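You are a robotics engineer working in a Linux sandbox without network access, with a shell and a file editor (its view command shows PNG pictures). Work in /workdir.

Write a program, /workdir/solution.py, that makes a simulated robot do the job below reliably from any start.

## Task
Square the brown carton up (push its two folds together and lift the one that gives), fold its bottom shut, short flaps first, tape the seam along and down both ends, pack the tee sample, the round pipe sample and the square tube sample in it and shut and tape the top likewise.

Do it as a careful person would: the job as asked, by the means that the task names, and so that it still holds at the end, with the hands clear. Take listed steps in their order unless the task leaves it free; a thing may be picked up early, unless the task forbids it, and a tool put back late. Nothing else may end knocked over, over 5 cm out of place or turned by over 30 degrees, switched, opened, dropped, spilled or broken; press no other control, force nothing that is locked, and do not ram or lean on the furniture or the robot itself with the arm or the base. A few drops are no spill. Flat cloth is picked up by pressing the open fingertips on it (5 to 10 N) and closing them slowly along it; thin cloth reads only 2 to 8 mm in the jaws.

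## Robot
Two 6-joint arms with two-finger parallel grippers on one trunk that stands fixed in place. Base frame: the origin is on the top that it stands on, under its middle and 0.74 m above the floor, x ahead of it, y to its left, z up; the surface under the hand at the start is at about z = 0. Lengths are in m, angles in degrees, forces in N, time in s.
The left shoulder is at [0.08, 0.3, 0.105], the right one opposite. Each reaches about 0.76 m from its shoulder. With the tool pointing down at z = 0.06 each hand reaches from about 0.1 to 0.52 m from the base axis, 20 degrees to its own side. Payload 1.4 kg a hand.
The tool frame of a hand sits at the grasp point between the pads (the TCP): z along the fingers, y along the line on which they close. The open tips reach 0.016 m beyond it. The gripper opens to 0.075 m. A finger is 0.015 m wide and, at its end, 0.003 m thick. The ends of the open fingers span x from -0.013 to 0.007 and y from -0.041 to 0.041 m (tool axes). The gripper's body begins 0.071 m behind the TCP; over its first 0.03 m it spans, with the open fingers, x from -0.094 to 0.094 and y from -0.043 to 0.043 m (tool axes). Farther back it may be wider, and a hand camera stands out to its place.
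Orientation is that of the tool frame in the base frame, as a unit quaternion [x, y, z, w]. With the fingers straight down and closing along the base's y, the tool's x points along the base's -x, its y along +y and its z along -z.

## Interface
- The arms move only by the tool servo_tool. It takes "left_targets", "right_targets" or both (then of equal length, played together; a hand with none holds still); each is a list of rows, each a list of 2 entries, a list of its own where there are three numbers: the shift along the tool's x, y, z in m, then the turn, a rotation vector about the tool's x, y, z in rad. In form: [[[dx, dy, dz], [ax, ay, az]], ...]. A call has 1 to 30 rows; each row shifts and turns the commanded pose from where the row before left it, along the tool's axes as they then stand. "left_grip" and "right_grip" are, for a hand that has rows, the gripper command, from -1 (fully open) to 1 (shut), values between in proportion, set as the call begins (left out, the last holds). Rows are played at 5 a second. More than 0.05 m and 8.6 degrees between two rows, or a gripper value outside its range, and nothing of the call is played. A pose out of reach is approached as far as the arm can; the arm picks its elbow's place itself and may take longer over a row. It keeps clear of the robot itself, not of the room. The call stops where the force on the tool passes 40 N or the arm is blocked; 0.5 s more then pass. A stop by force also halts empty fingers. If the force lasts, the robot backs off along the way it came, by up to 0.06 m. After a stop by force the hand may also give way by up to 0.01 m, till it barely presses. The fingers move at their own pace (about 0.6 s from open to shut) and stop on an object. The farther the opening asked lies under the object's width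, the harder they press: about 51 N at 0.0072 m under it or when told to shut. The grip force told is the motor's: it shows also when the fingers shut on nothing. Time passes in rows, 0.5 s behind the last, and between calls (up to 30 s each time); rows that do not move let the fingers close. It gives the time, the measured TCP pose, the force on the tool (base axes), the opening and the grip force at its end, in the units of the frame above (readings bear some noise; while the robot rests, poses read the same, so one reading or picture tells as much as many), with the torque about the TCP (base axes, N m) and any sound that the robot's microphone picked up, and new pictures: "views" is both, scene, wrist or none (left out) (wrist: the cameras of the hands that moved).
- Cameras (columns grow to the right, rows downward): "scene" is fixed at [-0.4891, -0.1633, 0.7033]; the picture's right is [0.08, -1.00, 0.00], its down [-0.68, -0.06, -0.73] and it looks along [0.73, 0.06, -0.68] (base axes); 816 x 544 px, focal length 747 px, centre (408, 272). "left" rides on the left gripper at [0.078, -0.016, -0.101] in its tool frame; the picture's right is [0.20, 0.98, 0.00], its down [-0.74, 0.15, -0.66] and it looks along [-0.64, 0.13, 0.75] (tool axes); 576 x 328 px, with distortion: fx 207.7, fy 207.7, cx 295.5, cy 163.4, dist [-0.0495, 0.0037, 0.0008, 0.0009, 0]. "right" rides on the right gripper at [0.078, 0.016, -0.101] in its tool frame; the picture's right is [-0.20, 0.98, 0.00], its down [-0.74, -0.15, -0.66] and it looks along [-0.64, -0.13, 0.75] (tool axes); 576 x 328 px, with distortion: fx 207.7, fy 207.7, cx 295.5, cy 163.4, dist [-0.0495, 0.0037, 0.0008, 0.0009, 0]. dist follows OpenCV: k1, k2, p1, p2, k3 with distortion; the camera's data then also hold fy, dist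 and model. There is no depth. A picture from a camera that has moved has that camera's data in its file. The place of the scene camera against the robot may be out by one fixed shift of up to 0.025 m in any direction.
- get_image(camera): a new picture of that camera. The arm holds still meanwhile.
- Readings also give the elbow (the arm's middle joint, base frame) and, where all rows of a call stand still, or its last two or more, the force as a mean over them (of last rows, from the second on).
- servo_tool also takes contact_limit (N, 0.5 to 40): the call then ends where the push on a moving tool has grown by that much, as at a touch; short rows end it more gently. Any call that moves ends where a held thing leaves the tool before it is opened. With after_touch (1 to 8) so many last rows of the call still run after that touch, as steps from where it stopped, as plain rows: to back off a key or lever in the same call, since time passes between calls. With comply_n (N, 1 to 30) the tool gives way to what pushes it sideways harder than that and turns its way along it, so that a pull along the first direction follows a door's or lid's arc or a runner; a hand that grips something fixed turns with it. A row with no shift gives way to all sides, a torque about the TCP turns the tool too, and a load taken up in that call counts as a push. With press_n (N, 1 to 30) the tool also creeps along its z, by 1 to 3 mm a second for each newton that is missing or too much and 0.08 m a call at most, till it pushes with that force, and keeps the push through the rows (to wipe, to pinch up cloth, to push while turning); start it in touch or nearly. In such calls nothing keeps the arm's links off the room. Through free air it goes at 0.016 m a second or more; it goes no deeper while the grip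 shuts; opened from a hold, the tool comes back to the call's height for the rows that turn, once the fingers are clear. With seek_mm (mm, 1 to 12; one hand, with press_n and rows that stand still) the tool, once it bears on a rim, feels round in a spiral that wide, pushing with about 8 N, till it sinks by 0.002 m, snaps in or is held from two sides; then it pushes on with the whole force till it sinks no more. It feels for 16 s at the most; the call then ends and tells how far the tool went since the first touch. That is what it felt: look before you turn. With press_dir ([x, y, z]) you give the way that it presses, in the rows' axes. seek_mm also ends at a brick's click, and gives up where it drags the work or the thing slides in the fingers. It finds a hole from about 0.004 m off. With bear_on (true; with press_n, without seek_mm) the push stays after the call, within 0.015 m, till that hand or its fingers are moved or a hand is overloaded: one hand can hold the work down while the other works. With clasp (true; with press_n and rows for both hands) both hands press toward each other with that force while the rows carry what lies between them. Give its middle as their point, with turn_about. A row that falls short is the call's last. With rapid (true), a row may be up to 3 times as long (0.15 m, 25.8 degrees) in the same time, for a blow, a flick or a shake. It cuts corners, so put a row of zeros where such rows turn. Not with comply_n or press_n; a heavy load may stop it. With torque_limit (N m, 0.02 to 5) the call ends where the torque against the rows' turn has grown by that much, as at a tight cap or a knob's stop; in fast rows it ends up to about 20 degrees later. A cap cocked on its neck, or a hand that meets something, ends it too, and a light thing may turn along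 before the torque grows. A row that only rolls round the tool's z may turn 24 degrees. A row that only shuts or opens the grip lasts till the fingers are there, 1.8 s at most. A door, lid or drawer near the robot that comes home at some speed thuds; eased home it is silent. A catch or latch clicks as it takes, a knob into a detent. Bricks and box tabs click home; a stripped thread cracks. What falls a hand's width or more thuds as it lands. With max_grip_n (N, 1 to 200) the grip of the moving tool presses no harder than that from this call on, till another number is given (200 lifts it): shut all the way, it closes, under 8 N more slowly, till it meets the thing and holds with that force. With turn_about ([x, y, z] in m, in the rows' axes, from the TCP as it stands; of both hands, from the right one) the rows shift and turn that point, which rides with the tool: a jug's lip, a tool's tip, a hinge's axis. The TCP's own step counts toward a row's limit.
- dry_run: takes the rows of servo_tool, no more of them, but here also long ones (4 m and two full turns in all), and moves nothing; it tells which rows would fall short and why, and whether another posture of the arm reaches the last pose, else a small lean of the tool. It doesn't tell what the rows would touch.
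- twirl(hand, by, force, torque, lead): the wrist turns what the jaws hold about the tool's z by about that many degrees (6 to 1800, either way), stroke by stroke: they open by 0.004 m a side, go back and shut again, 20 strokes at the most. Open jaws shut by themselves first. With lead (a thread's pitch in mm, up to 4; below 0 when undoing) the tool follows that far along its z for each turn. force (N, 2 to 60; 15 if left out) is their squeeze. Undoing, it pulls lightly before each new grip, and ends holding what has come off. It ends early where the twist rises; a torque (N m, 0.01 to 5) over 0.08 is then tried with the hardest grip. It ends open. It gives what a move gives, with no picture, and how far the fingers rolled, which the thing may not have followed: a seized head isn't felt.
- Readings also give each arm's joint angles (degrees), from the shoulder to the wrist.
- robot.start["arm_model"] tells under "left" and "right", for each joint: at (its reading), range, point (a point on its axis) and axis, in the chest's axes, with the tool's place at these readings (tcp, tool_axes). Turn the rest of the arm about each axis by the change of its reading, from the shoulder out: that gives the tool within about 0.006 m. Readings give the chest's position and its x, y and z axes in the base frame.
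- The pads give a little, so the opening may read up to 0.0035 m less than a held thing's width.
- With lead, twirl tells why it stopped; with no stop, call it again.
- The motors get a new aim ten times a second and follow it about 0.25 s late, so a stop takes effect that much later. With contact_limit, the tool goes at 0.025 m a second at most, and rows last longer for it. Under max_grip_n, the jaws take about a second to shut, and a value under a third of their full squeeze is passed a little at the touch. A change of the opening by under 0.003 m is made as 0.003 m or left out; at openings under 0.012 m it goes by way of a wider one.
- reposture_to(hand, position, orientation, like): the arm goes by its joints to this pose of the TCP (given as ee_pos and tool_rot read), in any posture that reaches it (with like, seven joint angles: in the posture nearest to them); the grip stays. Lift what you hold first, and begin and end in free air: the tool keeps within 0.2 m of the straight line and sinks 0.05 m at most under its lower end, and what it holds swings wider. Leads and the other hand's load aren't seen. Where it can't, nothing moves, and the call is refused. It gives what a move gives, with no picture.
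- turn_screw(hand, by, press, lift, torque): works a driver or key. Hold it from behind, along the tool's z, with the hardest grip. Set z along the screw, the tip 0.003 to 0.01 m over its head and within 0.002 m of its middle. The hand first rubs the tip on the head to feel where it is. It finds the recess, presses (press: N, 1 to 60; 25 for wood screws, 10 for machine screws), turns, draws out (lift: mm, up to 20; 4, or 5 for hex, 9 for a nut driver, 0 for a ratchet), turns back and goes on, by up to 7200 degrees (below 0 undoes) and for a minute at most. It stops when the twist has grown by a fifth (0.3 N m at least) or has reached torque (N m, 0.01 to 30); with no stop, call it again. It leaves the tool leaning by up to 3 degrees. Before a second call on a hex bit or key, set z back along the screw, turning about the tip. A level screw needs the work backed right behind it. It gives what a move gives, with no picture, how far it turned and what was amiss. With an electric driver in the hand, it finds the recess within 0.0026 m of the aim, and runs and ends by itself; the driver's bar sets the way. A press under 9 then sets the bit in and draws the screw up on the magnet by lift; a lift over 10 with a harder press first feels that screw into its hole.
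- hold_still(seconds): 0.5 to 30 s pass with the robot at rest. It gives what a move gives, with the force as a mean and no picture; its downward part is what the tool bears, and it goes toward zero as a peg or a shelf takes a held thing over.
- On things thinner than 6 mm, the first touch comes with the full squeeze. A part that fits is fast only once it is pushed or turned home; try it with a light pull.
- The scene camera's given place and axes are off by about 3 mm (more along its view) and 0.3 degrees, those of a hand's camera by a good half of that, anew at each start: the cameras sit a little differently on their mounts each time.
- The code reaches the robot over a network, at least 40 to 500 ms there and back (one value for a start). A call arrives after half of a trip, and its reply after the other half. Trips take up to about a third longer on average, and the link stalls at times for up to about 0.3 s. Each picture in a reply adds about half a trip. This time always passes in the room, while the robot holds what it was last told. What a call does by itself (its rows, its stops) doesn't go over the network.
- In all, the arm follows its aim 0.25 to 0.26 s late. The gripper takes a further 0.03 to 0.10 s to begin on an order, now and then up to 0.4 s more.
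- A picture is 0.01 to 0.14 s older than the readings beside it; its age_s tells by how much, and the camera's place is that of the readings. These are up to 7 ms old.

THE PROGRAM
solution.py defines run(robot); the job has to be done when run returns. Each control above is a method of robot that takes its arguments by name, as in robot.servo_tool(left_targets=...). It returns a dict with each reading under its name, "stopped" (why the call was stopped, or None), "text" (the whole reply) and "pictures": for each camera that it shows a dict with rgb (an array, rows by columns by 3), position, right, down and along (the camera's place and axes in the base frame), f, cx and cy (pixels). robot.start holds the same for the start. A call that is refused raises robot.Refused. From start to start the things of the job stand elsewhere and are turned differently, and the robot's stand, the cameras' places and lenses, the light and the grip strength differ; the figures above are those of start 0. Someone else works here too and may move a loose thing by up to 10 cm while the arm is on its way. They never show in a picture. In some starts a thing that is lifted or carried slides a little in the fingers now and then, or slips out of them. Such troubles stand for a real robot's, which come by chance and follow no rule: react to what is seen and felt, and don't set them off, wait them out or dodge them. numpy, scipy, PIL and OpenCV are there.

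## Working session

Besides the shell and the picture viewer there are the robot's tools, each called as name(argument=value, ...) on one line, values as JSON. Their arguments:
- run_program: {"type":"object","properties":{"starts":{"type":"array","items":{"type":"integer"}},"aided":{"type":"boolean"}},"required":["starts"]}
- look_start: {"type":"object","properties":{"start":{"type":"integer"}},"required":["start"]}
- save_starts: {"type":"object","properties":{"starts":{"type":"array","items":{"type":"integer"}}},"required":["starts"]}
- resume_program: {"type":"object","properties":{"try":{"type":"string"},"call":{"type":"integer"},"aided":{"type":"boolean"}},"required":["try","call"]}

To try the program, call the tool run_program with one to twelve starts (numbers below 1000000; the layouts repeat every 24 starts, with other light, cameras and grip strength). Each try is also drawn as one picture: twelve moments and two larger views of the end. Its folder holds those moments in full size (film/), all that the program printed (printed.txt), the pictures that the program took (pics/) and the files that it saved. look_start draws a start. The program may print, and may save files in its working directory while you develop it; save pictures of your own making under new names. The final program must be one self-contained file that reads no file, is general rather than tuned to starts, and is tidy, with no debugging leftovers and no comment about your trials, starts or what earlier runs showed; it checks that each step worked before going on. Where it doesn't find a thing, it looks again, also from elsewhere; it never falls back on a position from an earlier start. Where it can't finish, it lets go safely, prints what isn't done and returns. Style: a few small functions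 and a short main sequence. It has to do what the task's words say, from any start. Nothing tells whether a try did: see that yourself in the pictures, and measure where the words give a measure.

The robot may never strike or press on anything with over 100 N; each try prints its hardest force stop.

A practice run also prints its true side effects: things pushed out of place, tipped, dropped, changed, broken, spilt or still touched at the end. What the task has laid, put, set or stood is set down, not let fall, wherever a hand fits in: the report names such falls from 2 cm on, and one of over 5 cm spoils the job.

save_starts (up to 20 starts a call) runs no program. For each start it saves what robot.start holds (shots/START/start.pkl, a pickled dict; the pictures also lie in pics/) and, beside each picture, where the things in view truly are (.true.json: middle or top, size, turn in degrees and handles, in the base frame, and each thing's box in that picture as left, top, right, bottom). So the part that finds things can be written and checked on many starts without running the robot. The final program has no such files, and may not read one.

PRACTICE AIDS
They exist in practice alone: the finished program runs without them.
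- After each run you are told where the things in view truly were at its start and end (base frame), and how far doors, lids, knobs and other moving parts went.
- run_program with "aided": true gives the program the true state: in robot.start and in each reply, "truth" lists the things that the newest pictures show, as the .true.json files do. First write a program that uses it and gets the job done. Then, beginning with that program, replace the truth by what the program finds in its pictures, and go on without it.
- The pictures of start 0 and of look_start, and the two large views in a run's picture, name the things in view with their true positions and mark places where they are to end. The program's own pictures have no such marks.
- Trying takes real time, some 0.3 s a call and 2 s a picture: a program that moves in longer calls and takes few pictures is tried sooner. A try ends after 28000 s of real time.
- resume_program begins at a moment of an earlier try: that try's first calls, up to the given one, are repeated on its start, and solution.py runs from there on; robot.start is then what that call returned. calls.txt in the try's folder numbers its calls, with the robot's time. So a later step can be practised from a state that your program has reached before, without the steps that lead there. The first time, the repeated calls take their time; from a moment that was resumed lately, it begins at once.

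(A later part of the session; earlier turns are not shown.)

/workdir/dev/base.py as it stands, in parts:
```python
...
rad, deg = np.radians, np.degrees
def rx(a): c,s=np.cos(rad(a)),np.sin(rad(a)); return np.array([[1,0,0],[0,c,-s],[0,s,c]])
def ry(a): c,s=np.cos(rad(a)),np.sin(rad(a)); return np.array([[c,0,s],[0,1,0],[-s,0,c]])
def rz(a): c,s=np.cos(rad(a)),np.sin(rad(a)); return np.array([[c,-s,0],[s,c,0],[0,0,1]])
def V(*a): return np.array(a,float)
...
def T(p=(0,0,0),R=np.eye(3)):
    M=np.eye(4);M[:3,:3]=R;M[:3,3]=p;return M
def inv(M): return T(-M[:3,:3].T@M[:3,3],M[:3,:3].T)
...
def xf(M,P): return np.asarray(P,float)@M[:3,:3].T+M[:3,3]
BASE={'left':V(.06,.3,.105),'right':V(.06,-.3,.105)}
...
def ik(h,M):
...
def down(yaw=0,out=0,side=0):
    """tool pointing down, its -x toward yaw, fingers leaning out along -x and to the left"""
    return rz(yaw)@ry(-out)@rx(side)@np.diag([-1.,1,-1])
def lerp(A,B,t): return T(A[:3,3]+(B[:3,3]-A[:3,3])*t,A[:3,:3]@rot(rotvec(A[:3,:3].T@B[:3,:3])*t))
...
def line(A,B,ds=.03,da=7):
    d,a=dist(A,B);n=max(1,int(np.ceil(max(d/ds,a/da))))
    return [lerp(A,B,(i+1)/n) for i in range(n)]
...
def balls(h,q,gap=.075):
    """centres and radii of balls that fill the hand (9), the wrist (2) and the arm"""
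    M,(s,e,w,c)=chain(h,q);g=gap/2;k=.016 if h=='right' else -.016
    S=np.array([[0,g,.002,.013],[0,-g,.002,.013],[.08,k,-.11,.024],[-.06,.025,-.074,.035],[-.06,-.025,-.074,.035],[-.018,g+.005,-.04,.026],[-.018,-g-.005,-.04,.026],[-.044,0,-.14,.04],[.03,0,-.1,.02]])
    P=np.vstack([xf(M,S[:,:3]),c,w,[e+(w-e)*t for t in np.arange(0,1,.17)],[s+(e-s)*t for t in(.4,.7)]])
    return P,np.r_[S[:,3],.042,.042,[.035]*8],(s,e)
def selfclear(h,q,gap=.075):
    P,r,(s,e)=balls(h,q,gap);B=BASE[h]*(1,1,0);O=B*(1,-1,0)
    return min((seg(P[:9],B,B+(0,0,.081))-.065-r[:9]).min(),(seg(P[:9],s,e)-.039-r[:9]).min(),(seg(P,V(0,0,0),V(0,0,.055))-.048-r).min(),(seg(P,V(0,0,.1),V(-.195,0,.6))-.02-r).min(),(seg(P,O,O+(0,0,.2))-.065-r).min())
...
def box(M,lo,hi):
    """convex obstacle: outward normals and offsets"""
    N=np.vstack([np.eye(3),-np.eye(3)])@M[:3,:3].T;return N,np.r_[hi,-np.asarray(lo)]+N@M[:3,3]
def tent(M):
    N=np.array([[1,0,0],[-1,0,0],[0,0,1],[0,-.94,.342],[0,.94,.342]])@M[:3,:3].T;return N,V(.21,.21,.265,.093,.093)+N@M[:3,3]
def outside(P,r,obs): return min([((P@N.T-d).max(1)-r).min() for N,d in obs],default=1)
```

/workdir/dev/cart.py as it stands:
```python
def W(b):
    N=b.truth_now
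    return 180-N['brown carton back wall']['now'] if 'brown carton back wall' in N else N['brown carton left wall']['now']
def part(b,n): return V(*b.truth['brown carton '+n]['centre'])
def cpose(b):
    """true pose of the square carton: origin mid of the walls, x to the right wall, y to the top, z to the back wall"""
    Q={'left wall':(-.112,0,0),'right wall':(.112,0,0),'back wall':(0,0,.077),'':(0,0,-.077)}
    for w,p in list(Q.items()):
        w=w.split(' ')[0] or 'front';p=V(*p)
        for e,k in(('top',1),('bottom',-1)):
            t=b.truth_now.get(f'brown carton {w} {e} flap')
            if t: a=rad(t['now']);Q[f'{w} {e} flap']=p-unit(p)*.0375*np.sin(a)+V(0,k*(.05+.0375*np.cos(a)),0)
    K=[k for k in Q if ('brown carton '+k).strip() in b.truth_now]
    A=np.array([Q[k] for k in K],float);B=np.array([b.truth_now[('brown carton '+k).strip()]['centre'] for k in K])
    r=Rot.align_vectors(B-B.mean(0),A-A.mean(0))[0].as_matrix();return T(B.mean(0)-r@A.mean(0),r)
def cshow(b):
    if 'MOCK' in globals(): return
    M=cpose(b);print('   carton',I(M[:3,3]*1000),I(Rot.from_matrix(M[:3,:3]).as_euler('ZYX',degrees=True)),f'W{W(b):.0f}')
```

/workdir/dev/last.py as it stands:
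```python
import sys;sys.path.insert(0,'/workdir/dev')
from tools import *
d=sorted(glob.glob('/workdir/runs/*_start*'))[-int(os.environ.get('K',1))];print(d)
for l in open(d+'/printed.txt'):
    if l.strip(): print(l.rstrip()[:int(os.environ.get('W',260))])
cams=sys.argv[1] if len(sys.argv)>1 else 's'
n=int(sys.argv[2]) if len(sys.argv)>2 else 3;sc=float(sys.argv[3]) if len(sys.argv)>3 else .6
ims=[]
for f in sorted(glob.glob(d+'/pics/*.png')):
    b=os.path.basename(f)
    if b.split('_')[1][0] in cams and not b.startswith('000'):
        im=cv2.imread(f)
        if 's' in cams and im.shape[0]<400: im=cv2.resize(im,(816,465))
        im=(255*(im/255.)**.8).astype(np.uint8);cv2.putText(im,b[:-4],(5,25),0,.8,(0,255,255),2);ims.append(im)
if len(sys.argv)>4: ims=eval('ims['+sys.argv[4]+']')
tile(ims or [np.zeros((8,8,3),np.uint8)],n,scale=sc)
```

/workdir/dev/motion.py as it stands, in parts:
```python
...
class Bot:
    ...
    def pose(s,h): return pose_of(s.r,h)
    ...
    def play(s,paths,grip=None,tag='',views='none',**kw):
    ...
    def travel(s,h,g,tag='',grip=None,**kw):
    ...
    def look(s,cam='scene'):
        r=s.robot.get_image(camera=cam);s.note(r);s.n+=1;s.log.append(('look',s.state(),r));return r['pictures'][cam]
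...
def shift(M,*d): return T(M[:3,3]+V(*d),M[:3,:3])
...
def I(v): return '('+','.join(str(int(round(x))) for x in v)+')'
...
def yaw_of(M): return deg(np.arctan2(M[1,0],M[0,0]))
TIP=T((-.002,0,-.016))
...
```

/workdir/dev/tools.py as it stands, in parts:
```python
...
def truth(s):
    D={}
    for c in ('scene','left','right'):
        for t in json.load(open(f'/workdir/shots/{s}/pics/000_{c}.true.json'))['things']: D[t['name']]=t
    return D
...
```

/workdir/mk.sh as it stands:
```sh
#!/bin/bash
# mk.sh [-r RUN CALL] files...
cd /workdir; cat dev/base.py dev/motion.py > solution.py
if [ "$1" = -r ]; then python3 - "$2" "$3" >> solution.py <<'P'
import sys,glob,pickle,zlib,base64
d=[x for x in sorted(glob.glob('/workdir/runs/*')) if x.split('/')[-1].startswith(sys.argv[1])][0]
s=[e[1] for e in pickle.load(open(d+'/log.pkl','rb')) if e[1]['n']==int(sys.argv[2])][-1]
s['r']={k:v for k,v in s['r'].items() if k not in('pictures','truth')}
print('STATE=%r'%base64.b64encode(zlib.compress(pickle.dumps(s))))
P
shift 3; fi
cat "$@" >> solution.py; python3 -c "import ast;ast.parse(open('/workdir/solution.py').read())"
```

View /workdir/viz/a.png

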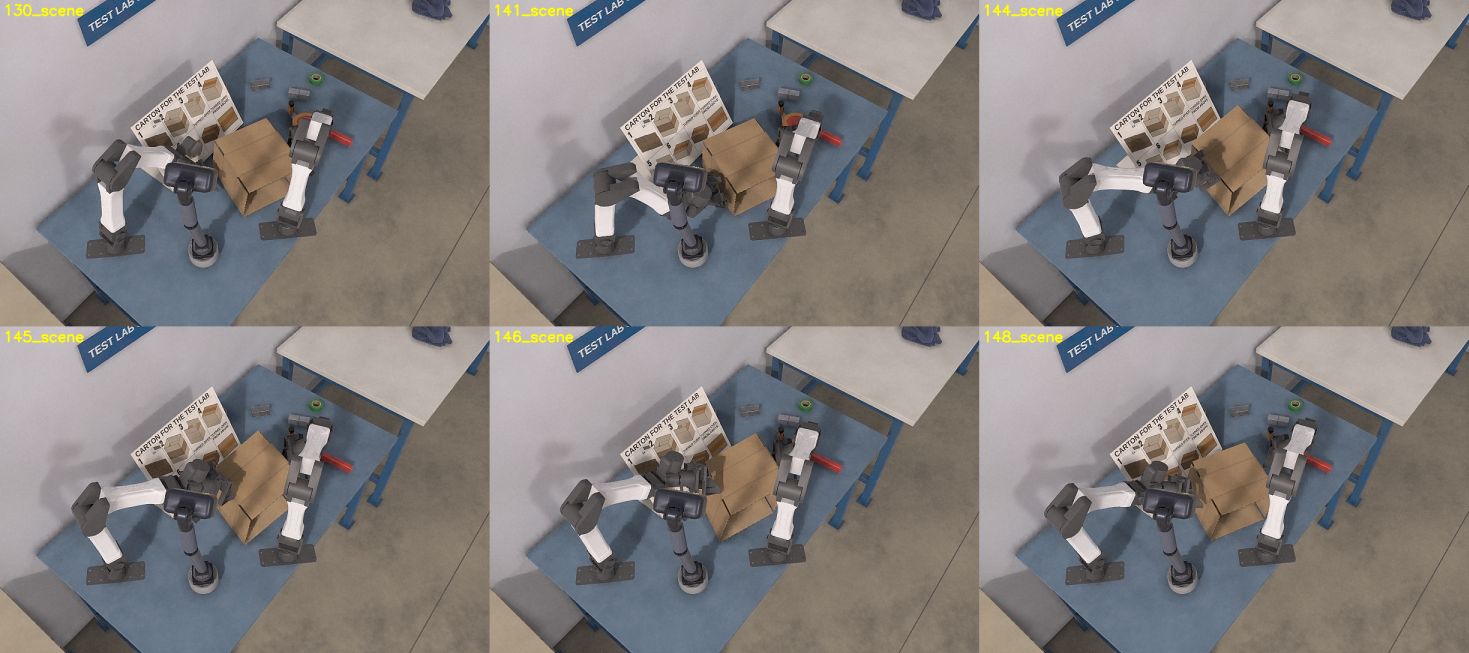

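```bash
cd /workdir && python3 dev/last.py lr 2 1.3 >/dev/null; ls runs/033_start12/pics runs/033_start12/film; python3 - <<'P'
import cv2,glob
fs=sorted(glob.glob('/workdir/runs/033_start12/film/*.png'));print([cv2.imread(f).shape for f in fs][:2])
P
```

```text
runs/033_start12/film:
00_156s.png
01_158s.png
02_166s.png
03_175s.png
04_187s.png
05_193s.png
06_193s.png
07_198s.png
08_200s.png
09_202s.png
10_206s.png
11_206s.png

runs/033_start12/pics:
123_scene.json
123_scene.png
130_scene.json
130_scene.png
141_left.json
141_left.png
141_right.json
141_right.png
141_scene.json
141_scene.png
144_scene.json
144_scene.png
145_scene.json
145_scene.png
146_scene.json
146_scene.png
148_scene.json
148_scene.png
[(400, 640, 3), (400, 640, 3)]
```

View /workdir/viz/a.png

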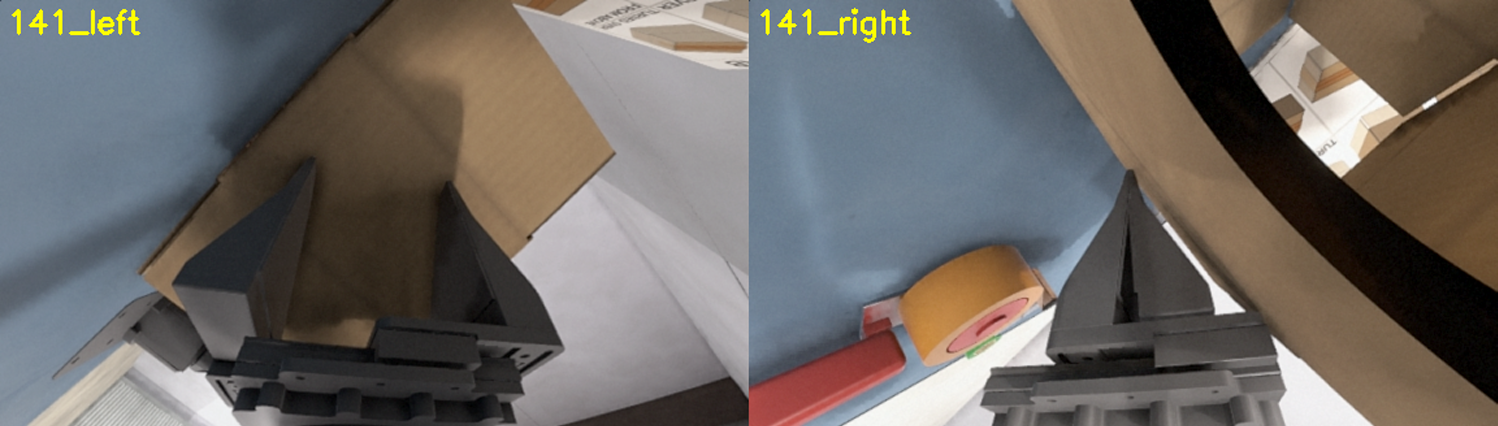

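View /workdir/runs/033_start12/film.png

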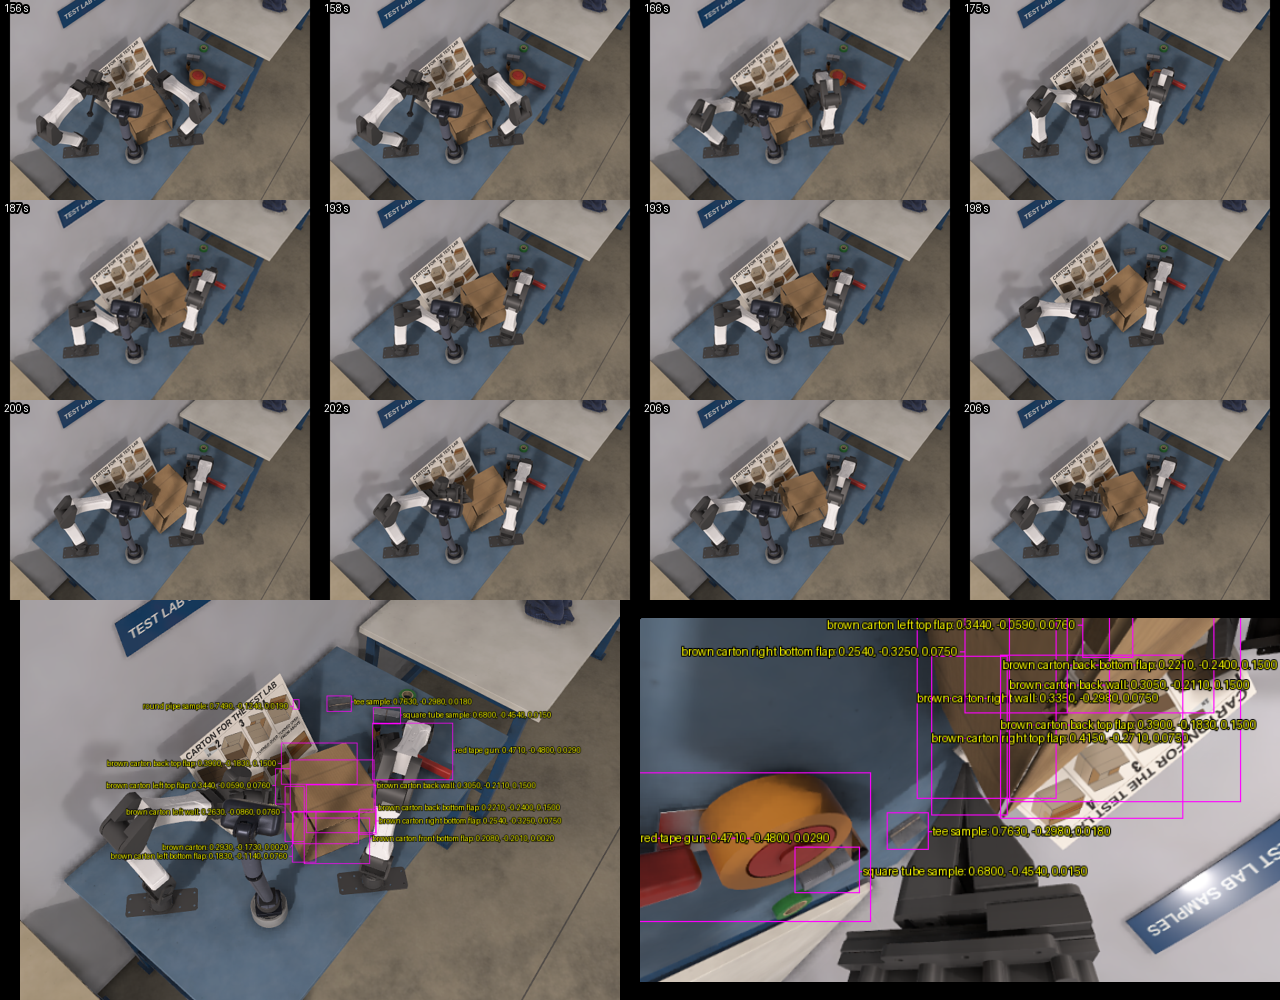

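```bash
cd /workdir && cat > dev/t.py <<'P'
import sys;sys.path.insert(0,'/workdir/dev')
from tools import *
exec(open('/workdir/dev/motion.py').read())
import itertools
for G in (T((.29,-.21,0),rz(-55)),T((.29,-.21,0),rz(-62)),T((.29,-.21,0),rz(-70)),T((.31,-.24,0),rz(-62)),T((.27,-.19,0),rz(-62)),T((.29,-.22,0),rz(-78))):
    print(G[:2,3],yaw_of(G))
    for t in(36,42,50):
        res=[]
        for a,ro in itertools.product(range(0,100,10),(0,180)):
            m=[];c=[]
            for z in(.079,.13,.17):
                M=G@T((.116,0,z),rx(a)@ry(t)@down(90)@rz(ro))@TIP;q,k=ik(R,M);m.append(k);c.append(selfclear(R,q,0))
            res.append((min(min(m)/300,min(c)),t,a,ro,I(m),I(V(*c)*1000),I(q)))
        res.sort(reverse=True)
        for r in res[:1]: print('  ',round(r[0],3),r[1:])
P
python3 dev/t.py
```

```text
[ 0.29 -0.21] -55.0
   -0.023 (36, 50, 180, '(12,2,-7)', '(140,129,123)', '(-36,17,102,95,-51,75)')
   -0.047 (42, 50, 180, '(4,-6,-14)', '(139,126,117)', '(-35,23,97,102,-50,69)')
   -0.077 (50, 50, 180, '(-6,-15,-23)', '(134,119,108)', '(-34,31,91,111,-47,62)')
[ 0.29 -0.21] -62.0
   -0.007 (36, 60, 180, '(18,7,-2)', '(125,119,115)', '(-41,13,113,90,-60,68)')
   -0.032 (42, 50, 180, '(10,-1,-10)', '(128,118,112)', '(-39,17,105,98,-52,73)')
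   -0.062 (50, 50, 180, '(0,-10,-18)', '(128,114,105)', '(-38,25,99,106,-50,65)')
[ 0.29 -0.21] -70.0
   0.011 (36, 60, 180, '(25,13,3)', '(100,103,102)', '(-46,6,122,85,-61,73)')
   -0.016 (42, 60, 180, '(16,4,-5)', '(109,105,101)', '(-45,13,117,93,-60,65)')
   -0.046 (50, 50, 180, '(5,-5,-14)', '(115,104,98)', '(-43,18,108,102,-52,68)')
[ 0.31 -0.24] -62.0
   -0.021 (36, 50, 180, '(13,2,-6)', '(147,136,129)', '(-42,18,100,94,-52,77)')
   -0.047 (42, 50, 180, '(4,-6,-14)', '(145,132,122)', '(-41,25,95,102,-50,70)')
   -0.078 (50, 50, 180, '(-7,-16,-23)', '(139,123,110)', '(-40,32,88,111,-48,63)')
[ 0.27 -0.19] -62.0
   -0.001 (36, 60, 180, '(21,9,0)', '(99,100,98)', '(-41,7,120,88,-60,68)')
   -0.025 (42, 50, 180, '(13,1,-8)', '(108,102,99)', '(-39,11,113,96,-52,73)')
   -0.052 (50, 50, 180, '(3,-7,-16)', '(113,101,95)', '(-37,19,107,104,-50,66)')
[ 0.29 -0.22] -78.0
   0.018 (36, 60, 180, '(26,16,5)', '(79,84,87)', '(-53,0,128,83,-62,76)')
   -0.008 (42, 60, 180, '(20,7,-2)', '(88,90,88)', '(-52,7,123,90,-61,67)')
   -0.037 (50, 50, 180, '(9,-2,-11)', '(99,91,88)', '(-50,13,115,99,-53,70)')
```

```bash
cd /workdir && cat > dev/t.py <<'P'
import sys;sys.path.insert(0,'/workdir/dev')
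from tools import *
exec(open('/workdir/dev/motion.py').read())
import itertools
from scipy.optimize import differential_evolution as de
lift=lambda a:.126*abs(np.sin(rad(a)))+.079*abs(np.cos(rad(a)))
leaf=tent(T((.404,.041,0),rz(-44)))
E=np.array([(x,y,z) for x in np.linspace(-.114,.114,7) for y in(-.126,.126) for z in(-.079,.079)])
def room(h,M,gap):
    q,m=ik(h,M)
    if m<0: return m/300,'j'
    P,r,_=balls(h,q,gap)
    return min((m/500,'j'),(selfclear(h,q,gap)-.01,'s'),(outside(P,r,[leaf]),'l'),((P[:,2]-r).min()+.01,'t'))
def score(p,v=0):
    x,y,w,y0,z0,phi,tau,a0,a1=p;G=T((x,y,0),rz(w));o=[]
    for a in(0,30,58,90):
        C=G@T((0,0,lift(a)),rx(-a));P=xf(C,E)
        s=[room(L,C@T((-.114,y0,z0),rx(phi)@ry(90+tau))@TIP,.075),room(R,T(xf(C,(.116,y0,z0)),rz(w)@rx(a0+(a1-a0)*a/90)@ry(36)@down(90)@rz(RO))@TIP,0),
         (outside(P,0,[leaf]),'cl'),(np.linalg.norm(P[:,:2]-BASE[R][:2],axis=1).min()-.075,'cb'),(np.linalg.norm(P[:,:2],axis=1).min()-.05,'cp')]
        o+=s
        if v: print('   ',a,[f'{a*1000:.0f}{k}' for a,k in s])
    return -min(o)[0]
for RO in(180,0):
    r=de(score,[(.2,.34),(-.26,-.1),(-80,-45),(-.015,.015),(-.04,.04),(45,135),(-25,32),(0,80),(0,80)],maxiter=45,popsize=8,seed=1,polish=False)
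    print(RO,r.x.round(3),r.fun);score(r.x,1)
P
time python3 dev/t.py
```

```text
180 [  0.3    -0.259 -76.854   0.014   0.026  65.987  26.641  55.232  60.579] -0.020415513068588104
    0 ['34l', '35j', '20cl', '43cb', '183cp']
    30 ['48l', '21j', '49cl', '20cb', '173cp']
    58 ['54l', '23j', '43cl', '35cb', '179cp']
    90 ['22l', '39j', '58cl', '90cb', '208cp']
0 [  0.301  -0.26  -79.467   0.015   0.033  83.133  26.814  63.575  60.061] -0.01930128332823569
    0 ['24l', '28j', '19cl', '43cb', '181cp']
    30 ['34l', '21j', '49cl', '20cb', '170cp']
    58 ['37l', '25j', '42cl', '35cb', '177cp']
    90 ['34l', '42j', '55cl', '90cb', '209cp']
real	0m18.175s
user	0m18.216s
sys	0m0.057s
```

```bash
cd /workdir
cat > dev/p17.py <<'P'
P0=V(0,0,.016)
def cnow(b,G,z):
    if 'MOCK' in globals(): return G
    M=cpose(b);cshow(b);return T(M[:3,3]*(1,1,0)+(0,0,z),rz(yaw_of(M)))
def job(b):
    G=T((.30,-.26,.079),rz(-77));sg={L:-1,R:1};y0,z0=.005,.02
    C=cnow(b,T((.285,-.213,.079),rz(-68)),.079);b.world['carton']=box(C,(-.114,-.126,-.079),(.114,.126,.079))
    def both(h,C,d=0): return C@T((-.114-d,y0,z0),rx(70)@ry(116))@TIP if h==L else T(xf(C,(.116+d,y0,z0)),rz(yaw_of(C))@rx(56)@ry(37)@down(-90))@TIP
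    def go(Cs,F,tag,**kw):
        u=Cs[-1][:3,0];b.push={L:[(u*F,P0)],R:[(-u*F,P0)]}
        b.play({h:[both(h,c) for c in Cs] for h in(L,R)},tag=tag,**kw);cshow(b)
    b.travel(R,both(R,C,.025),'pre');b.travel(L,both(L,C,.025),'pre',grip=-.8)
    b.play({h:line(b.goal[h],both(h,C),.006) for h in sg},tag='in')
    go([C]*4,5,'clasp',views='both')
    go(line(C,shift(C,0,0,.015),.005,2),5,'lift')
    go(line(shift(C,0,0,.015),shift(G,0,0,.015),.008,2),5,'carry')
    at=lambda a,d:G@T((0,0,.126*np.sin(rad(a))+.079*np.cos(rad(a))-.079+d),rx(-a))
    for a in range(0,90,15): go([at(k,.012) for k in range(a+3,a+16,3)],5,f'turn{a+15}',views='scene' if a%30 else 'none')
    go(line(at(90,.012),at(90,-.002),.004)+[at(90,-.002)]*2,5,'down')
    b.push={L:[],R:[]};b.play({h:[b.goal[h]]*2+line(b.goal[h],both(h,at(90,0),.025),.006) for h in sg},tag='out',views='scene');cshow(b)
P
./mk.sh -r 033 97 dev/cart.py dev/p17.py && python3 dev/mock.py 12
```

```text
END call 112
```

resume_program(try="033_start12", call=97, aided=true)

```text
start 12: the program ran to its end; ended at 211 s after 15 calls; force stops 0; side effects: lab carton back top is still touched; picture: runs/034_start12/film.png
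truly, at the start (base frame, m): tee sample middle [0.763, -0.298, 0.018], turned 95.0 degrees; brown carton inside top [0.145, -0.155, 0.079], turned -72.0 degrees; round pipe sample middle [0.749, -0.124, 0.019], turned 77.0 degrees; square tube sample middle [0.68, -0.454, 0.015], turned -110.0 degrees; brown carton back top flap middle [0.318, -0.257, 0.011], turned to 0.0 degrees (shut 90.0, open 0.0); brown carton back wall middle [0.233, -0.284, 0.011], turned to 178.0 degrees (shut 90.0, open 0.0); red tape gun middle [0.471, -0.48, 0.029], turned 50.0 degrees; leaflet middle [0.466, 0.017, 0.133], turned -43.0 degrees; brown carton front top flap middle [0.273, -0.114, 0.002], turned to 0.0 degrees (shut 90.0, open 0.0); brown carton back bottom flap middle [0.149, -0.311, 0.011], turned to 0.0 degrees (shut 90.0, open 0.0); brown carton left top flap middle [0.258, -0.082, 0.008], turned to 0.0 degrees (shut 90.0, open 0.0); brown carton left wall middle [0.177, -0.108, 0.008], turned to 2.0 degrees (shut 90.0, open 0.0); brown carton front bottom flap middle [0.103, -0.168, 0.002], turned to 0.0 degrees (shut 90.0, open 0.0); brown carton left bottom flap middle [0.096, -0.133, 0.008], turned to 0.0 degrees (shut 90.0, open 0.0)
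truly, at the end (base frame, m): brown carton middle [0.289, -0.218, 0.005], turned -70.0 degrees; tee sample middle [0.763, -0.298, 0.018], turned 95.0 degrees; round pipe sample middle [0.749, -0.124, 0.019], turned 77.0 degrees; square tube sample middle [0.68, -0.454, 0.015], turned -110.0 degrees; brown carton right wall middle [0.333, -0.325, 0.081], turned to 87.3 degrees (shut 90.0, open 0.0); brown carton back wall middle [0.3, -0.222, 0.158], turned to 92.7 degrees (shut 90.0, open 0.0); brown carton left top flap middle [0.337, -0.087, 0.077], turned to 1.3 degrees (shut 90.0, open 0.0); brown carton back top flap middle [0.383, -0.192, 0.149], turned to 5.1 degrees (shut 90.0, open 0.0); brown carton left wall middle [0.257, -0.115, 0.081], turned to 87.3 degrees (shut 90.0, open 0.0); brown carton right bottom flap middle [0.253, -0.354, 0.086], turned to -0.0 degrees (shut 90.0, open 0.0); brown carton right top flap middle [0.412, -0.296, 0.076], turned to -0.0 degrees (shut 90.0, open 0.0); brown carton left bottom flap middle [0.177, -0.144, 0.086], turned to 1.0 degrees (shut 90.0, open 0.0); brown carton back bottom flap middle [0.217, -0.252, 0.163], turned to -0.6 degrees (shut 90.0, open 0.0); red tape gun middle [0.471, -0.48, 0.029], turned 50.0 degrees; brown carton front top flap middle [0.373, -0.188, 0.002], turned to 3.3 degrees (shut 90.0, open 0.0); leaflet middle [0.475, 0.018, 0.133], turned -45.0 degrees
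truly, parts that move: brown carton back top flap turns from 90 (shut) to 0 (open) degrees: 0 at the start, 0 to 5.1 on the way, 5.1 at the end; brown carton back wall turns from 90 (shut) to 0 (open) degrees: 178 at the start, 87.5 to 178 on the way, 92.7 at the end; brown carton front top flap turns from 90 (shut) to 0 (open) degrees: 0 at the start, 0 to 3.3 on the way, 3.3 at the end; brown carton back bottom flap turns from 90 (shut) to 0 (open) degrees: 0 at the start, -0.7 to 0 on the way, -0.6 at the end; brown carton left top flap turns from 90 (shut) to 0 (open) degrees: 0 at the start, 0 to 1.4 on the way, 1.3 at the end; brown carton left wall turns from 90 (shut) to 0 (open) degrees: 2 at the start, 2 to 92.5 on the way, 87.3 at the end; brown carton front bottom flap turns from 90 (shut) to 0 (open) degrees: 0 at the start, 0 to 0.4 on the way, 0.4 at the end; brown carton left bottom flap turns from 90 (shut) to 0 (open) degrees: 0 at the start, 0 to 1.1 on the way, 1 at the end
```

```bash
cd /workdir && python3 dev/last.py slr 3 .6 1:
```

```text
/workdir/runs/034_start12
   carton (285,-213,78) (-68,2,0) W83
#99 pre t185 |r p(334,-355,104) e(-2,0,-1) a(0,0,0) F(1,-1,2) g0 W83.1 B1/-0/0/-1 T1/-0/0/0 C(282,-205,2)y-68t0
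#100 pre t191 |l p(225,-73,100) e(0,0,-2) a(0,1,0) F(1,-1,4) g68 W83.1 B1/-0/0/-1 T1/-0/0/0 C(282,-205,2)y-68t0
#101 in t192 |l p(235,-92,106) e(1,3,4) a(0,0,0) F(-3,10,2) g68 |r p(329,-338,102) e(3,-6,-2) a(0,0,-1) F(2,-9,-2) g0 W87.7 B1/-0/0/-1 T1/-0/0/0 C(286,-209,2)y-67t0
#102 clasp t194 |l p(235,-94,106) e(1,2,4) a(0,0,0) F(-4,15,4) g68 |r p(329,-337,101) e(3,-5,-4) a(0,0,-2) F(3,-13,-2) g0 W87.6 B1/-0/0/-1 T1/-0/0/0 C(286,-209,2)y-67t0
   carton (287,-212,79) (-67,1,0) W88
#103 lift t195 |l p(236,-93,108) e(1,3,-9) a(2,0,0) F(-2,7,-7) g68 |r p(329,-336,117) e(3,-5,-2) a(1,1,-2) F(1,-7,-4) g0 W81.4 B1/-0/0/-1 T1/-0/0/0 C(285,-206,10)y-67t4
   carton (287,-211,87) (-67,-1,0) W81
#104 carry t197 |l p(272,-129,112) e(3,7,-5) a(1,0,1) F(-4,14,2) g68 |r p(322,-386,120) e(1,-2,1) a(0,-1,0) F(2,1,-1) g0 W83.0 B1/-0/0/-1 T1/-0/0/0 C(299,-249,14)y-77t5
   carton (302,-252,91) (-78,-2,-2) W83
#105 turn15 t199 |l p(275,-135,138) e(1,0,-6) a(1,0,0) F(-2,6,-5) g68 |r p(327,-384,142) e(0,-1,-2) a(1,0,0) F(0,-6,-4) g0 W75.1 B1/-0/0/-1 T1/-0/1/0 C(304,-248,23)y-77t11
   carton (305,-253,99) (-77,-6,0) W75
#106 turn30 t200 |l p(277,-144,169) e(-3,-10,4) a(-1,0,-2) F(-2,2,-5) g68 |r p(330,-378,162) e(-1,4,-2) a(2,1,0) F(0,-5,-4) g0 W62.4 B1/-0/0/-1 T1/-0/1/0 C(294,-237,33)y-72t17
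   carton (298,-250,108) (-72,-8,0) W62
#107 turn45 t202 |l p(284,-145,183) e(-1,-12,8) a(-3,-1,-1) F(-3,2,-5) g68 |r p(332,-374,169) e(-2,7,-4) a(1,1,1) F(-1,-2,-5) g0 W61.4 B1/-0/0/-1 T1/-0/1/0 C(295,-235,36)y-71t18
   carton (299,-247,111) (-71,-9,0) W61
#108 turn60 t204 |l p(291,-143,198) e(2,-11,23) a(-4,-3,-1) F(-6,6,-3) g68 |r p(333,-372,169) e(-3,8,-2) a(1,1,1) F(0,-5,0) g0 W79.3 B1/-0/0/-1 T1/-0/1/0 C(289,-218,2)y-70t0
   carton (294,-231,77) (-70,4,0) W79
#109 turn75 t205 |l p(297,-142,185) e(5,-11,22) a(-4,-3,0) F(-6,6,-3) g68 |r p(331,-369,162) e(-6,12,2) a(2,2,1) F(-1,-1,2) g0 W81.4 B1/-0/0/-1 T1/-0/1/0 C(289,-218,2)y-70t0
   carton (293,-229,78) (-70,3,0) W81
#110 turn90 t207 |l p(307,-146,186) e(13,-16,45) a(-8,-8,0) F(-1,1,5) g68 |r p(331,-369,141) e(-5,11,2) a(2,2,1) F(0,-1,3) g0 W79.8 B1/-0/0/-1 T1/-0/1/2 C(289,-218,2)y-70t1
   carton (295,-230,78) (-70,3,-1) W80
#111 down t209 |l p(308,-150,184) e(14,-20,57) a(-9,-8,0) F(0,0,7) g68 |r p(332,-370,127) e(-5,10,3) a(2,1,1) F(1,-1,4) g0 W78.1 B1/-0/0/-1 T1/-0/1/3 C(289,-218,3)y-70t1
   carton (296,-232,78) (-70,4,-1) W78
#112 out t211 |l p(306,-125,184) e(17,-19,55) a(-10,-9,-1) F(4,-5,7) g68 |r p(342,-404,128) e(0,1,2) a(0,-1,0) F(-1,8,1) g0 W87.3 B1/-0/?/-1 T1/-0/3/5 C(289,-218,5)y-70t3
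   carton (295,-220,81) (-70,1,-3) W87
END call 112
```

View /workdir/viz/a.png

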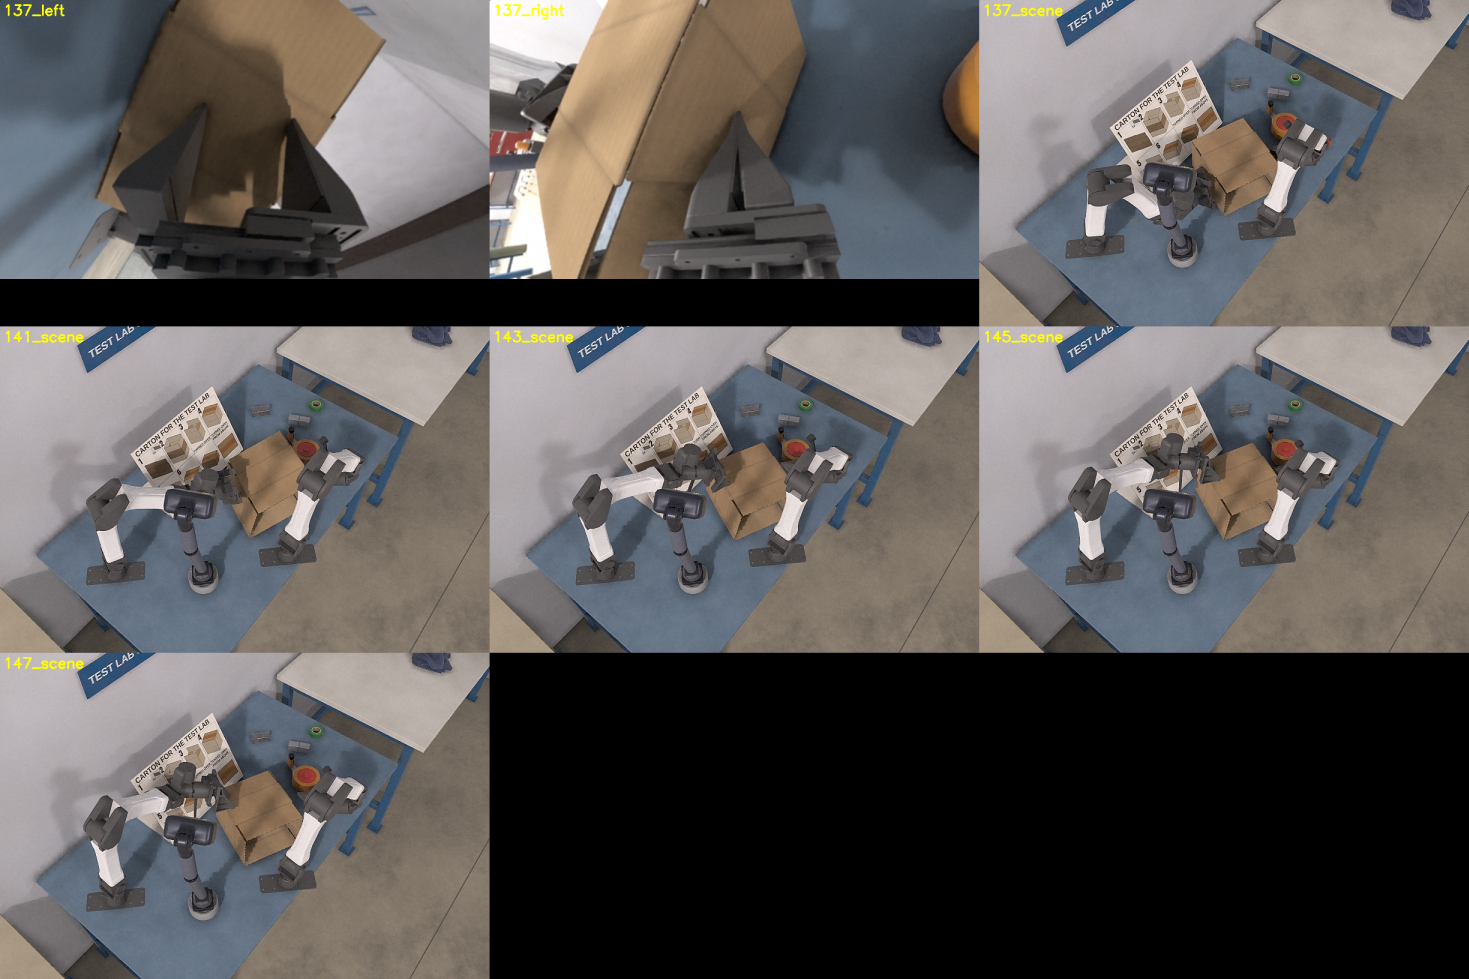

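```bash
cd /workdir && cat > dev/cart.py <<'P'
def W(b):
    N=b.truth_now
    return 180-N['brown carton back wall']['now'] if 'brown carton back wall' in N else N['brown carton left wall']['now'] if 'brown carton left wall' in N else N['brown carton right wall']['now']
def part(b,n): return V(*b.truth['brown carton '+n]['centre'])
def cpose(b):
    """true pose of the carton: origin mid of the walls, x to the right wall, y to the top, z to the back wall"""
    w=rad(W(b));s=V(np.cos(w),0,np.sin(w));n=V(s[2],0,-s[0])
    Q={'left wall':(V(-.11,0,0)-n*.002,n),'right wall':(V(.11,0,0)+n*.002,-n),'back wall':(s*.075+V(0,0,.002),V(0,0,-1)),'':(-s*.075-V(0,0,.002),V(0,0,1))};P={k:v[0] for k,v in Q.items()}
    for w,(p,n) in Q.items():
        w=w.split(' ')[0] or 'front'
        for e,k in(('top',1),('bottom',-1)):
            t=b.truth_now.get(f'brown carton {w} {e} flap')
            if t: a=rad(t['now']);P[f'{w} {e} flap']=p+n*.0375*np.sin(a)+V(0,k*(.05+.0375*np.cos(a)),0)
    K=[k for k in P if ('brown carton '+k).strip() in b.truth_now]
    A=np.array([P[k] for k in K],float);B=np.array([b.truth_now[('brown carton '+k).strip()]['centre'] for k in K])
    r=Rot.align_vectors(B-B.mean(0),A-A.mean(0))[0].as_matrix();return T(B.mean(0)-r@A.mean(0),r)
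def cshow(b):
    if 'MOCK' in globals(): return
    M=cpose(b);print('   carton',I(M[:3,3]*1000),I(Rot.from_matrix(M[:3,:3]).as_euler('ZYX',degrees=True)),f'W{W(b):.0f}','tips',*[I(xf(inv(M)@b.pose(h),(0,0,.016))*1000) for h in(L,R)])
P
cat > dev/p18.py <<'P'
P0=V(0,0,.016)
def job(b):
    C=T((.287,-.212,.079),rz(-67));u=C[:3,0];cshow(b)
    b.push={L:[(u*2,P0)],R:[(-u*2,P0)]}
    b.play({h:[b.goal[h]]*3 for h in(L,R)},tag='ease');cshow(b)
    off={L:0,R:0};g0={h:b.goal[h].copy() for h in(L,R)};z0={h:b.pose(h)[2,3] for h in(L,R)}
    for i in range(1,8):
        for h in(L,R): off[h]+=.8*(z0[h]+.01*(i-1)-b.pose(h)[2,3])
        b.play({h:line(b.goal[h],shift(g0[h],0,0,.01*i+off[h]),.005) for h in(L,R)},tag=f'up{i}');cshow(b)
    C=shift(C,0,0,.07)
    for a in range(6):
        D=C@T((0,0,0),rx(-15))@inv(C);N=[lerp(np.eye(4),T((0,0,0),rx(-15)),t) for t in(.2,.4,.6,.8,1)]
        P={L:[C@n@inv(C)@b.goal[L] for n in N],R:[T(xf(C@n@inv(C),xf(b.goal[R],P0)),b.goal[R][:3,:3])@T(-P0) for n in N]}
        b.play(P,tag=f'turn{a}',views='scene' if a%2 else 'none');cshow(b)
P
./mk.sh -r 034 102 dev/cart.py dev/p18.py && python3 dev/mock.py 12
```

```text
END call 116
```

resume_program(try="034_start12", call=102, aided=true)

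```text
start 12: the program ran to its end; ended at 213 s after 14 calls; force stops 0; side effects: lab carton right is still touched; lab carton left top is still touched; picture: runs/035_start12/film.png
truly, at the start (base frame, m): tee sample middle [0.763, -0.298, 0.018], turned 95.0 degrees; brown carton inside top [0.145, -0.155, 0.079], turned -72.0 degrees; round pipe sample middle [0.749, -0.124, 0.019], turned 77.0 degrees; square tube sample middle [0.68, -0.454, 0.015], turned -110.0 degrees; brown carton back top flap middle [0.318, -0.257, 0.011], turned to 0.0 degrees (shut 90.0, open 0.0); brown carton back wall middle [0.233, -0.284, 0.011], turned to 178.0 degrees (shut 90.0, open 0.0); red tape gun middle [0.471, -0.48, 0.029], turned 50.0 degrees; leaflet middle [0.466, 0.017, 0.133], turned -43.0 degrees; brown carton front top flap middle [0.273, -0.114, 0.002], turned to 0.0 degrees (shut 90.0, open 0.0); brown carton back bottom flap middle [0.149, -0.311, 0.011], turned to 0.0 degrees (shut 90.0, open 0.0); brown carton left top flap middle [0.258, -0.082, 0.008], turned to 0.0 degrees (shut 90.0, open 0.0); brown carton left wall middle [0.177, -0.108, 0.008], turned to 2.0 degrees (shut 90.0, open 0.0); brown carton front bottom flap middle [0.103, -0.168, 0.002], turned to 0.0 degrees (shut 90.0, open 0.0); brown carton left bottom flap middle [0.096, -0.133, 0.008], turned to 0.0 degrees (shut 90.0, open 0.0)
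truly, at the end (base frame, m): brown carton middle [0.282, -0.196, 0.019], turned -64.0 degrees; tee sample middle [0.763, -0.298, 0.018], turned 95.0 degrees; round pipe sample middle [0.749, -0.124, 0.019], turned 77.0 degrees; square tube sample middle [0.68, -0.454, 0.015], turned -110.0 degrees; brown carton right wall middle [0.339, -0.303, 0.11], turned to 73.8 degrees (shut 90.0, open 0.0); brown carton right top flap middle [0.415, -0.266, 0.106], turned to -0.0 degrees (shut 90.0, open 0.0); brown carton left top flap middle [0.318, -0.069, 0.077], turned to 2.3 degrees (shut 90.0, open 0.0); brown carton right bottom flap middle [0.262, -0.341, 0.113], turned to 0.0 degrees (shut 90.0, open 0.0); brown carton left wall middle [0.241, -0.105, 0.08], turned to 73.8 degrees (shut 90.0, open 0.0); brown carton back wall middle [0.297, -0.212, 0.171], turned to 106.2 degrees (shut 90.0, open 0.0); brown carton back top flap middle [0.377, -0.173, 0.167], turned to 0.0 degrees (shut 90.0, open 0.0); brown carton back bottom flap middle [0.217, -0.251, 0.175], turned to -0.6 degrees (shut 90.0, open 0.0); brown carton left bottom flap middle [0.165, -0.142, 0.083], turned to 1.0 degrees (shut 90.0, open 0.0); brown carton front top flap middle [0.362, -0.157, 0.017], turned to 1.9 degrees (shut 90.0, open 0.0); brown carton front bottom flap middle [0.203, -0.235, 0.022], turned to 0.4 degrees (shut 90.0, open 0.0); leaflet middle [0.475, 0.018, 0.133], turned -45.0 degrees
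truly, parts that move: brown carton back top flap turns from 90 (shut) to 0 (open) degrees: 0 at the start, 0 to 0 on the way, 0 at the end; brown carton back wall turns from 90 (shut) to 0 (open) degrees: 178 at the start, 92.4 to 178 on the way, 106.2 at the end; brown carton front top flap turns from 90 (shut) to 0 (open) degrees: 0 at the start, 0 to 2.1 on the way, 1.9 at the end; brown carton back bottom flap turns from 90 (shut) to 0 (open) degrees: 0 at the start, -0.7 to 0 on the way, -0.6 at the end; brown carton left top flap turns from 90 (shut) to 0 (open) degrees: 0 at the start, 0 to 2.4 on the way, 2.3 at the end; brown carton left wall turns from 90 (shut) to 0 (open) degrees: 2 at the start, 2 to 87.7 on the way, 73.8 at the end; brown carton front bottom flap turns from 90 (shut) to 0 (open) degrees: 0 at the start, 0 to 0.4 on the way, 0.4 at the end; brown carton left bottom flap turns from 90 (shut) to 0 (open) degrees: 0 at the start, 0 to 1.1 on the way, 1 at the end
```

```bash
cd /workdir && W=150 python3 dev/last.py s 3 .6 1:
```

```text
/workdir/runs/035_start12
   carton (287,-212,79) (-67,0,0) W88 tips (-115,5,25) (122,1,15)
#103 ease t195 |l p(235,-93,106) e(1,3,4) a(0,0,0) F(-4,12,4) g68 |r p(330,-338,101) e(4,-6,-3) a(0,-1,-2) F(3,-11,-2) g0 W87.6 B1/-0/0/-1 T1/-0/0/0 C
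   carton (288,-212,79) (-67,0,0) W88 tips (-116,5,24) (123,1,16)
#104 up1 t196 |l p(236,-93,107) e(2,3,-5) a(1,0,0) F(-2,4,-6) g68 |r p(331,-338,112) e(5,-6,-3) a(0,0,-2) F(0,-5,-5) g0 W84.1 B1/-0/0/-1 T1/-0/0/0 C(2
   carton (288,-212,84) (-67,-3,0) W84 tips (-114,5,26) (124,1,15)
#105 up2 t197 |l p(236,-91,115) e(2,4,-14) a(3,0,0) F(-2,5,-7) g68 |r p(329,-336,122) e(3,-4,-2) a(1,0,-2) F(0,-5,-4) g0 W80.7 B1/-0/0/-1 T1/-0/0/0 C(
   carton (287,-209,93) (-67,-4,0) W81 tips (-112,5,27) (125,1,15)
#106 up3 t199 |l p(236,-91,132) e(2,4,-15) a(4,0,0) F(-2,5,-7) g68 |r p(330,-336,132) e(4,-4,-2) a(1,0,-2) F(1,-5,-4) g0 W82.4 B1/-0/0/-1 T1/-0/0/0 C(
   carton (287,-209,106) (-67,-2,1) W82 tips (-113,5,27) (125,2,15)
#107 up4 t200 |l p(236,-91,144) e(2,5,-16) a(4,0,0) F(-2,4,-7) g68 |r p(330,-336,141) e(4,-4,-2) a(1,0,-2) F(1,-4,-5) g0 W82.8 B1/-0/0/-1 T1/-0/0/0 C(
   carton (288,-209,116) (-67,-1,1) W83 tips (-114,5,27) (125,1,15)
#108 up5 t201 |l p(237,-91,157) e(2,4,-15) a(4,0,0) F(-2,5,-7) g68 |r p(331,-336,151) e(5,-5,-3) a(1,0,-2) F(1,-4,-5) g0 W83.9 B1/-0/0/-1 T1/-0/0/0 C(
   carton (288,-210,127) (-67,0,1) W84 tips (-114,6,27) (124,2,16)
#109 up6 t202 |l p(237,-92,166) e(3,4,-15) a(3,0,0) F(-2,4,-7) g68 |r p(331,-336,161) e(5,-5,-3) a(1,0,-2) F(2,-3,-4) g0 W83.9 B1/-0/0/-1 T1/-0/0/0 C(
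   carton (288,-210,137) (-67,-1,1) W84 tips (-114,6,27) (124,2,16)
#110 up7 t203 |l p(237,-92,176) e(3,3,-14) a(3,0,0) F(-2,5,-6) g68 |r p(332,-337,170) e(6,-5,-4) a(0,-1,-2) F(0,-4,-5) g0 W84.1 B1/-0/0/-1 T1/-0/0/0 C
   carton (288,-211,147) (-67,0,0) W84 tips (-115,6,27) (124,2,16)
#111 turn0 t205 |l p(246,-92,184) e(1,-1,-7) a(1,0,0) F(-2,1,-5) g68 |r p(333,-332,172) e(3,-2,-2) a(0,-1,0) F(0,-4,-4) g0 W78.5 B1/0/0/-1 T1/-0/0/0 C
   carton (280,-215,112) (-60,-12,5) W78 tips (-93,43,85) (128,3,26)
#112 turn1 t207 |l p(254,-90,181) e(0,-2,-5) a(1,0,0) F(-1,1,-6) g68 |r p(336,-330,171) e(1,-2,-1) a(0,0,-1) F(0,-6,-1) g0 W77.5 B1/0/0/-1 T1/-0/1/0 C
   carton (284,-211,101) (-62,-12,0) W78 tips (-89,33,95) (131,3,36)
#113 turn2 t208 |l p(263,-86,175) e(1,-1,-6) a(1,0,0) F(-2,1,-5) g68 |r p(338,-327,167) e(0,-1,-2) a(0,0,0) F(1,-6,2) g0 W77.3 B1/0/0/-1 T1/-0/1/0 C(2
   carton (284,-209,100) (-62,-11,0) W77 tips (-89,41,87) (130,3,36)
#114 turn3 t210 |l p(272,-81,171) e(4,0,-2) a(0,-1,0) F(-2,2,-3) g68 |r p(340,-326,164) e(-1,0,-2) a(0,1,0) F(0,-5,2) g0 W77.1 B1/0/0/-1 T1/-0/1/0 C(2
   carton (286,-207,98) (-62,-10,-1) W77 tips (-90,45,84) (130,3,37)
#115 turn4 t211 |l p(280,-80,174) e(6,0,12) a(-2,-2,1) F(-3,3,3) g68 |r p(341,-325,160) e(-2,0,-1) a(0,0,0) F(0,-3,3) g0 W77.3 B1/0/0/-1 T2/-0/2/0 C(2
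   carton (287,-205,97) (-63,-9,-2) W77 tips (-88,46,88) (130,3,37)
#116 turn5 t213 |l p(288,-82,179) e(13,-4,27) a(-4,-4,1) F(-2,2,7) g68 |r p(344,-328,156) e(1,-3,-1) a(-1,0,-1) F(0,-5,2) g0 W73.8 B1/0/0/-1 T2/-0/2/0
   carton (290,-204,95) (-64,-8,-2) W74 tips (-83,46,93) (132,4,36)
END call 116
```

```bash
cd /workdir && cat > dev/p18.py <<'P'
P0=V(0,0,.016)
def job(b):
    C=T((.288,-.211,.147),rz(-67))@T((0,.003,.02));u=C[:3,0];cshow(b)
    b.push={L:[(u*7,P0)],R:[(-u*7,P0)]}
    b.play({h:[b.goal[h]]*3 for h in(L,R)},tag='more');cshow(b)
    for a in(3,3,3,3,3,5,5,5,10,10,10,10,10,10):
        N=[T((0,0,0),rx(-a*t)) for t in(.25,.5,.75,1)]
        P={L:[shift(C@n@inv(C)@shift(b.goal[L],0,0,-.015),0,0,.015) for n in N],R:[b.goal[R]]}
        b.play(P,tag=f'turn{a}');cshow(b)
        if 'MOCK' not in globals() and cpose(b)[2,3]<.11: break
    b.look();b.look(L)
P
./mk.sh -r 035 110 dev/cart.py dev/p18.py && python3 dev/mock.py 12
```

```text
END call 127
```

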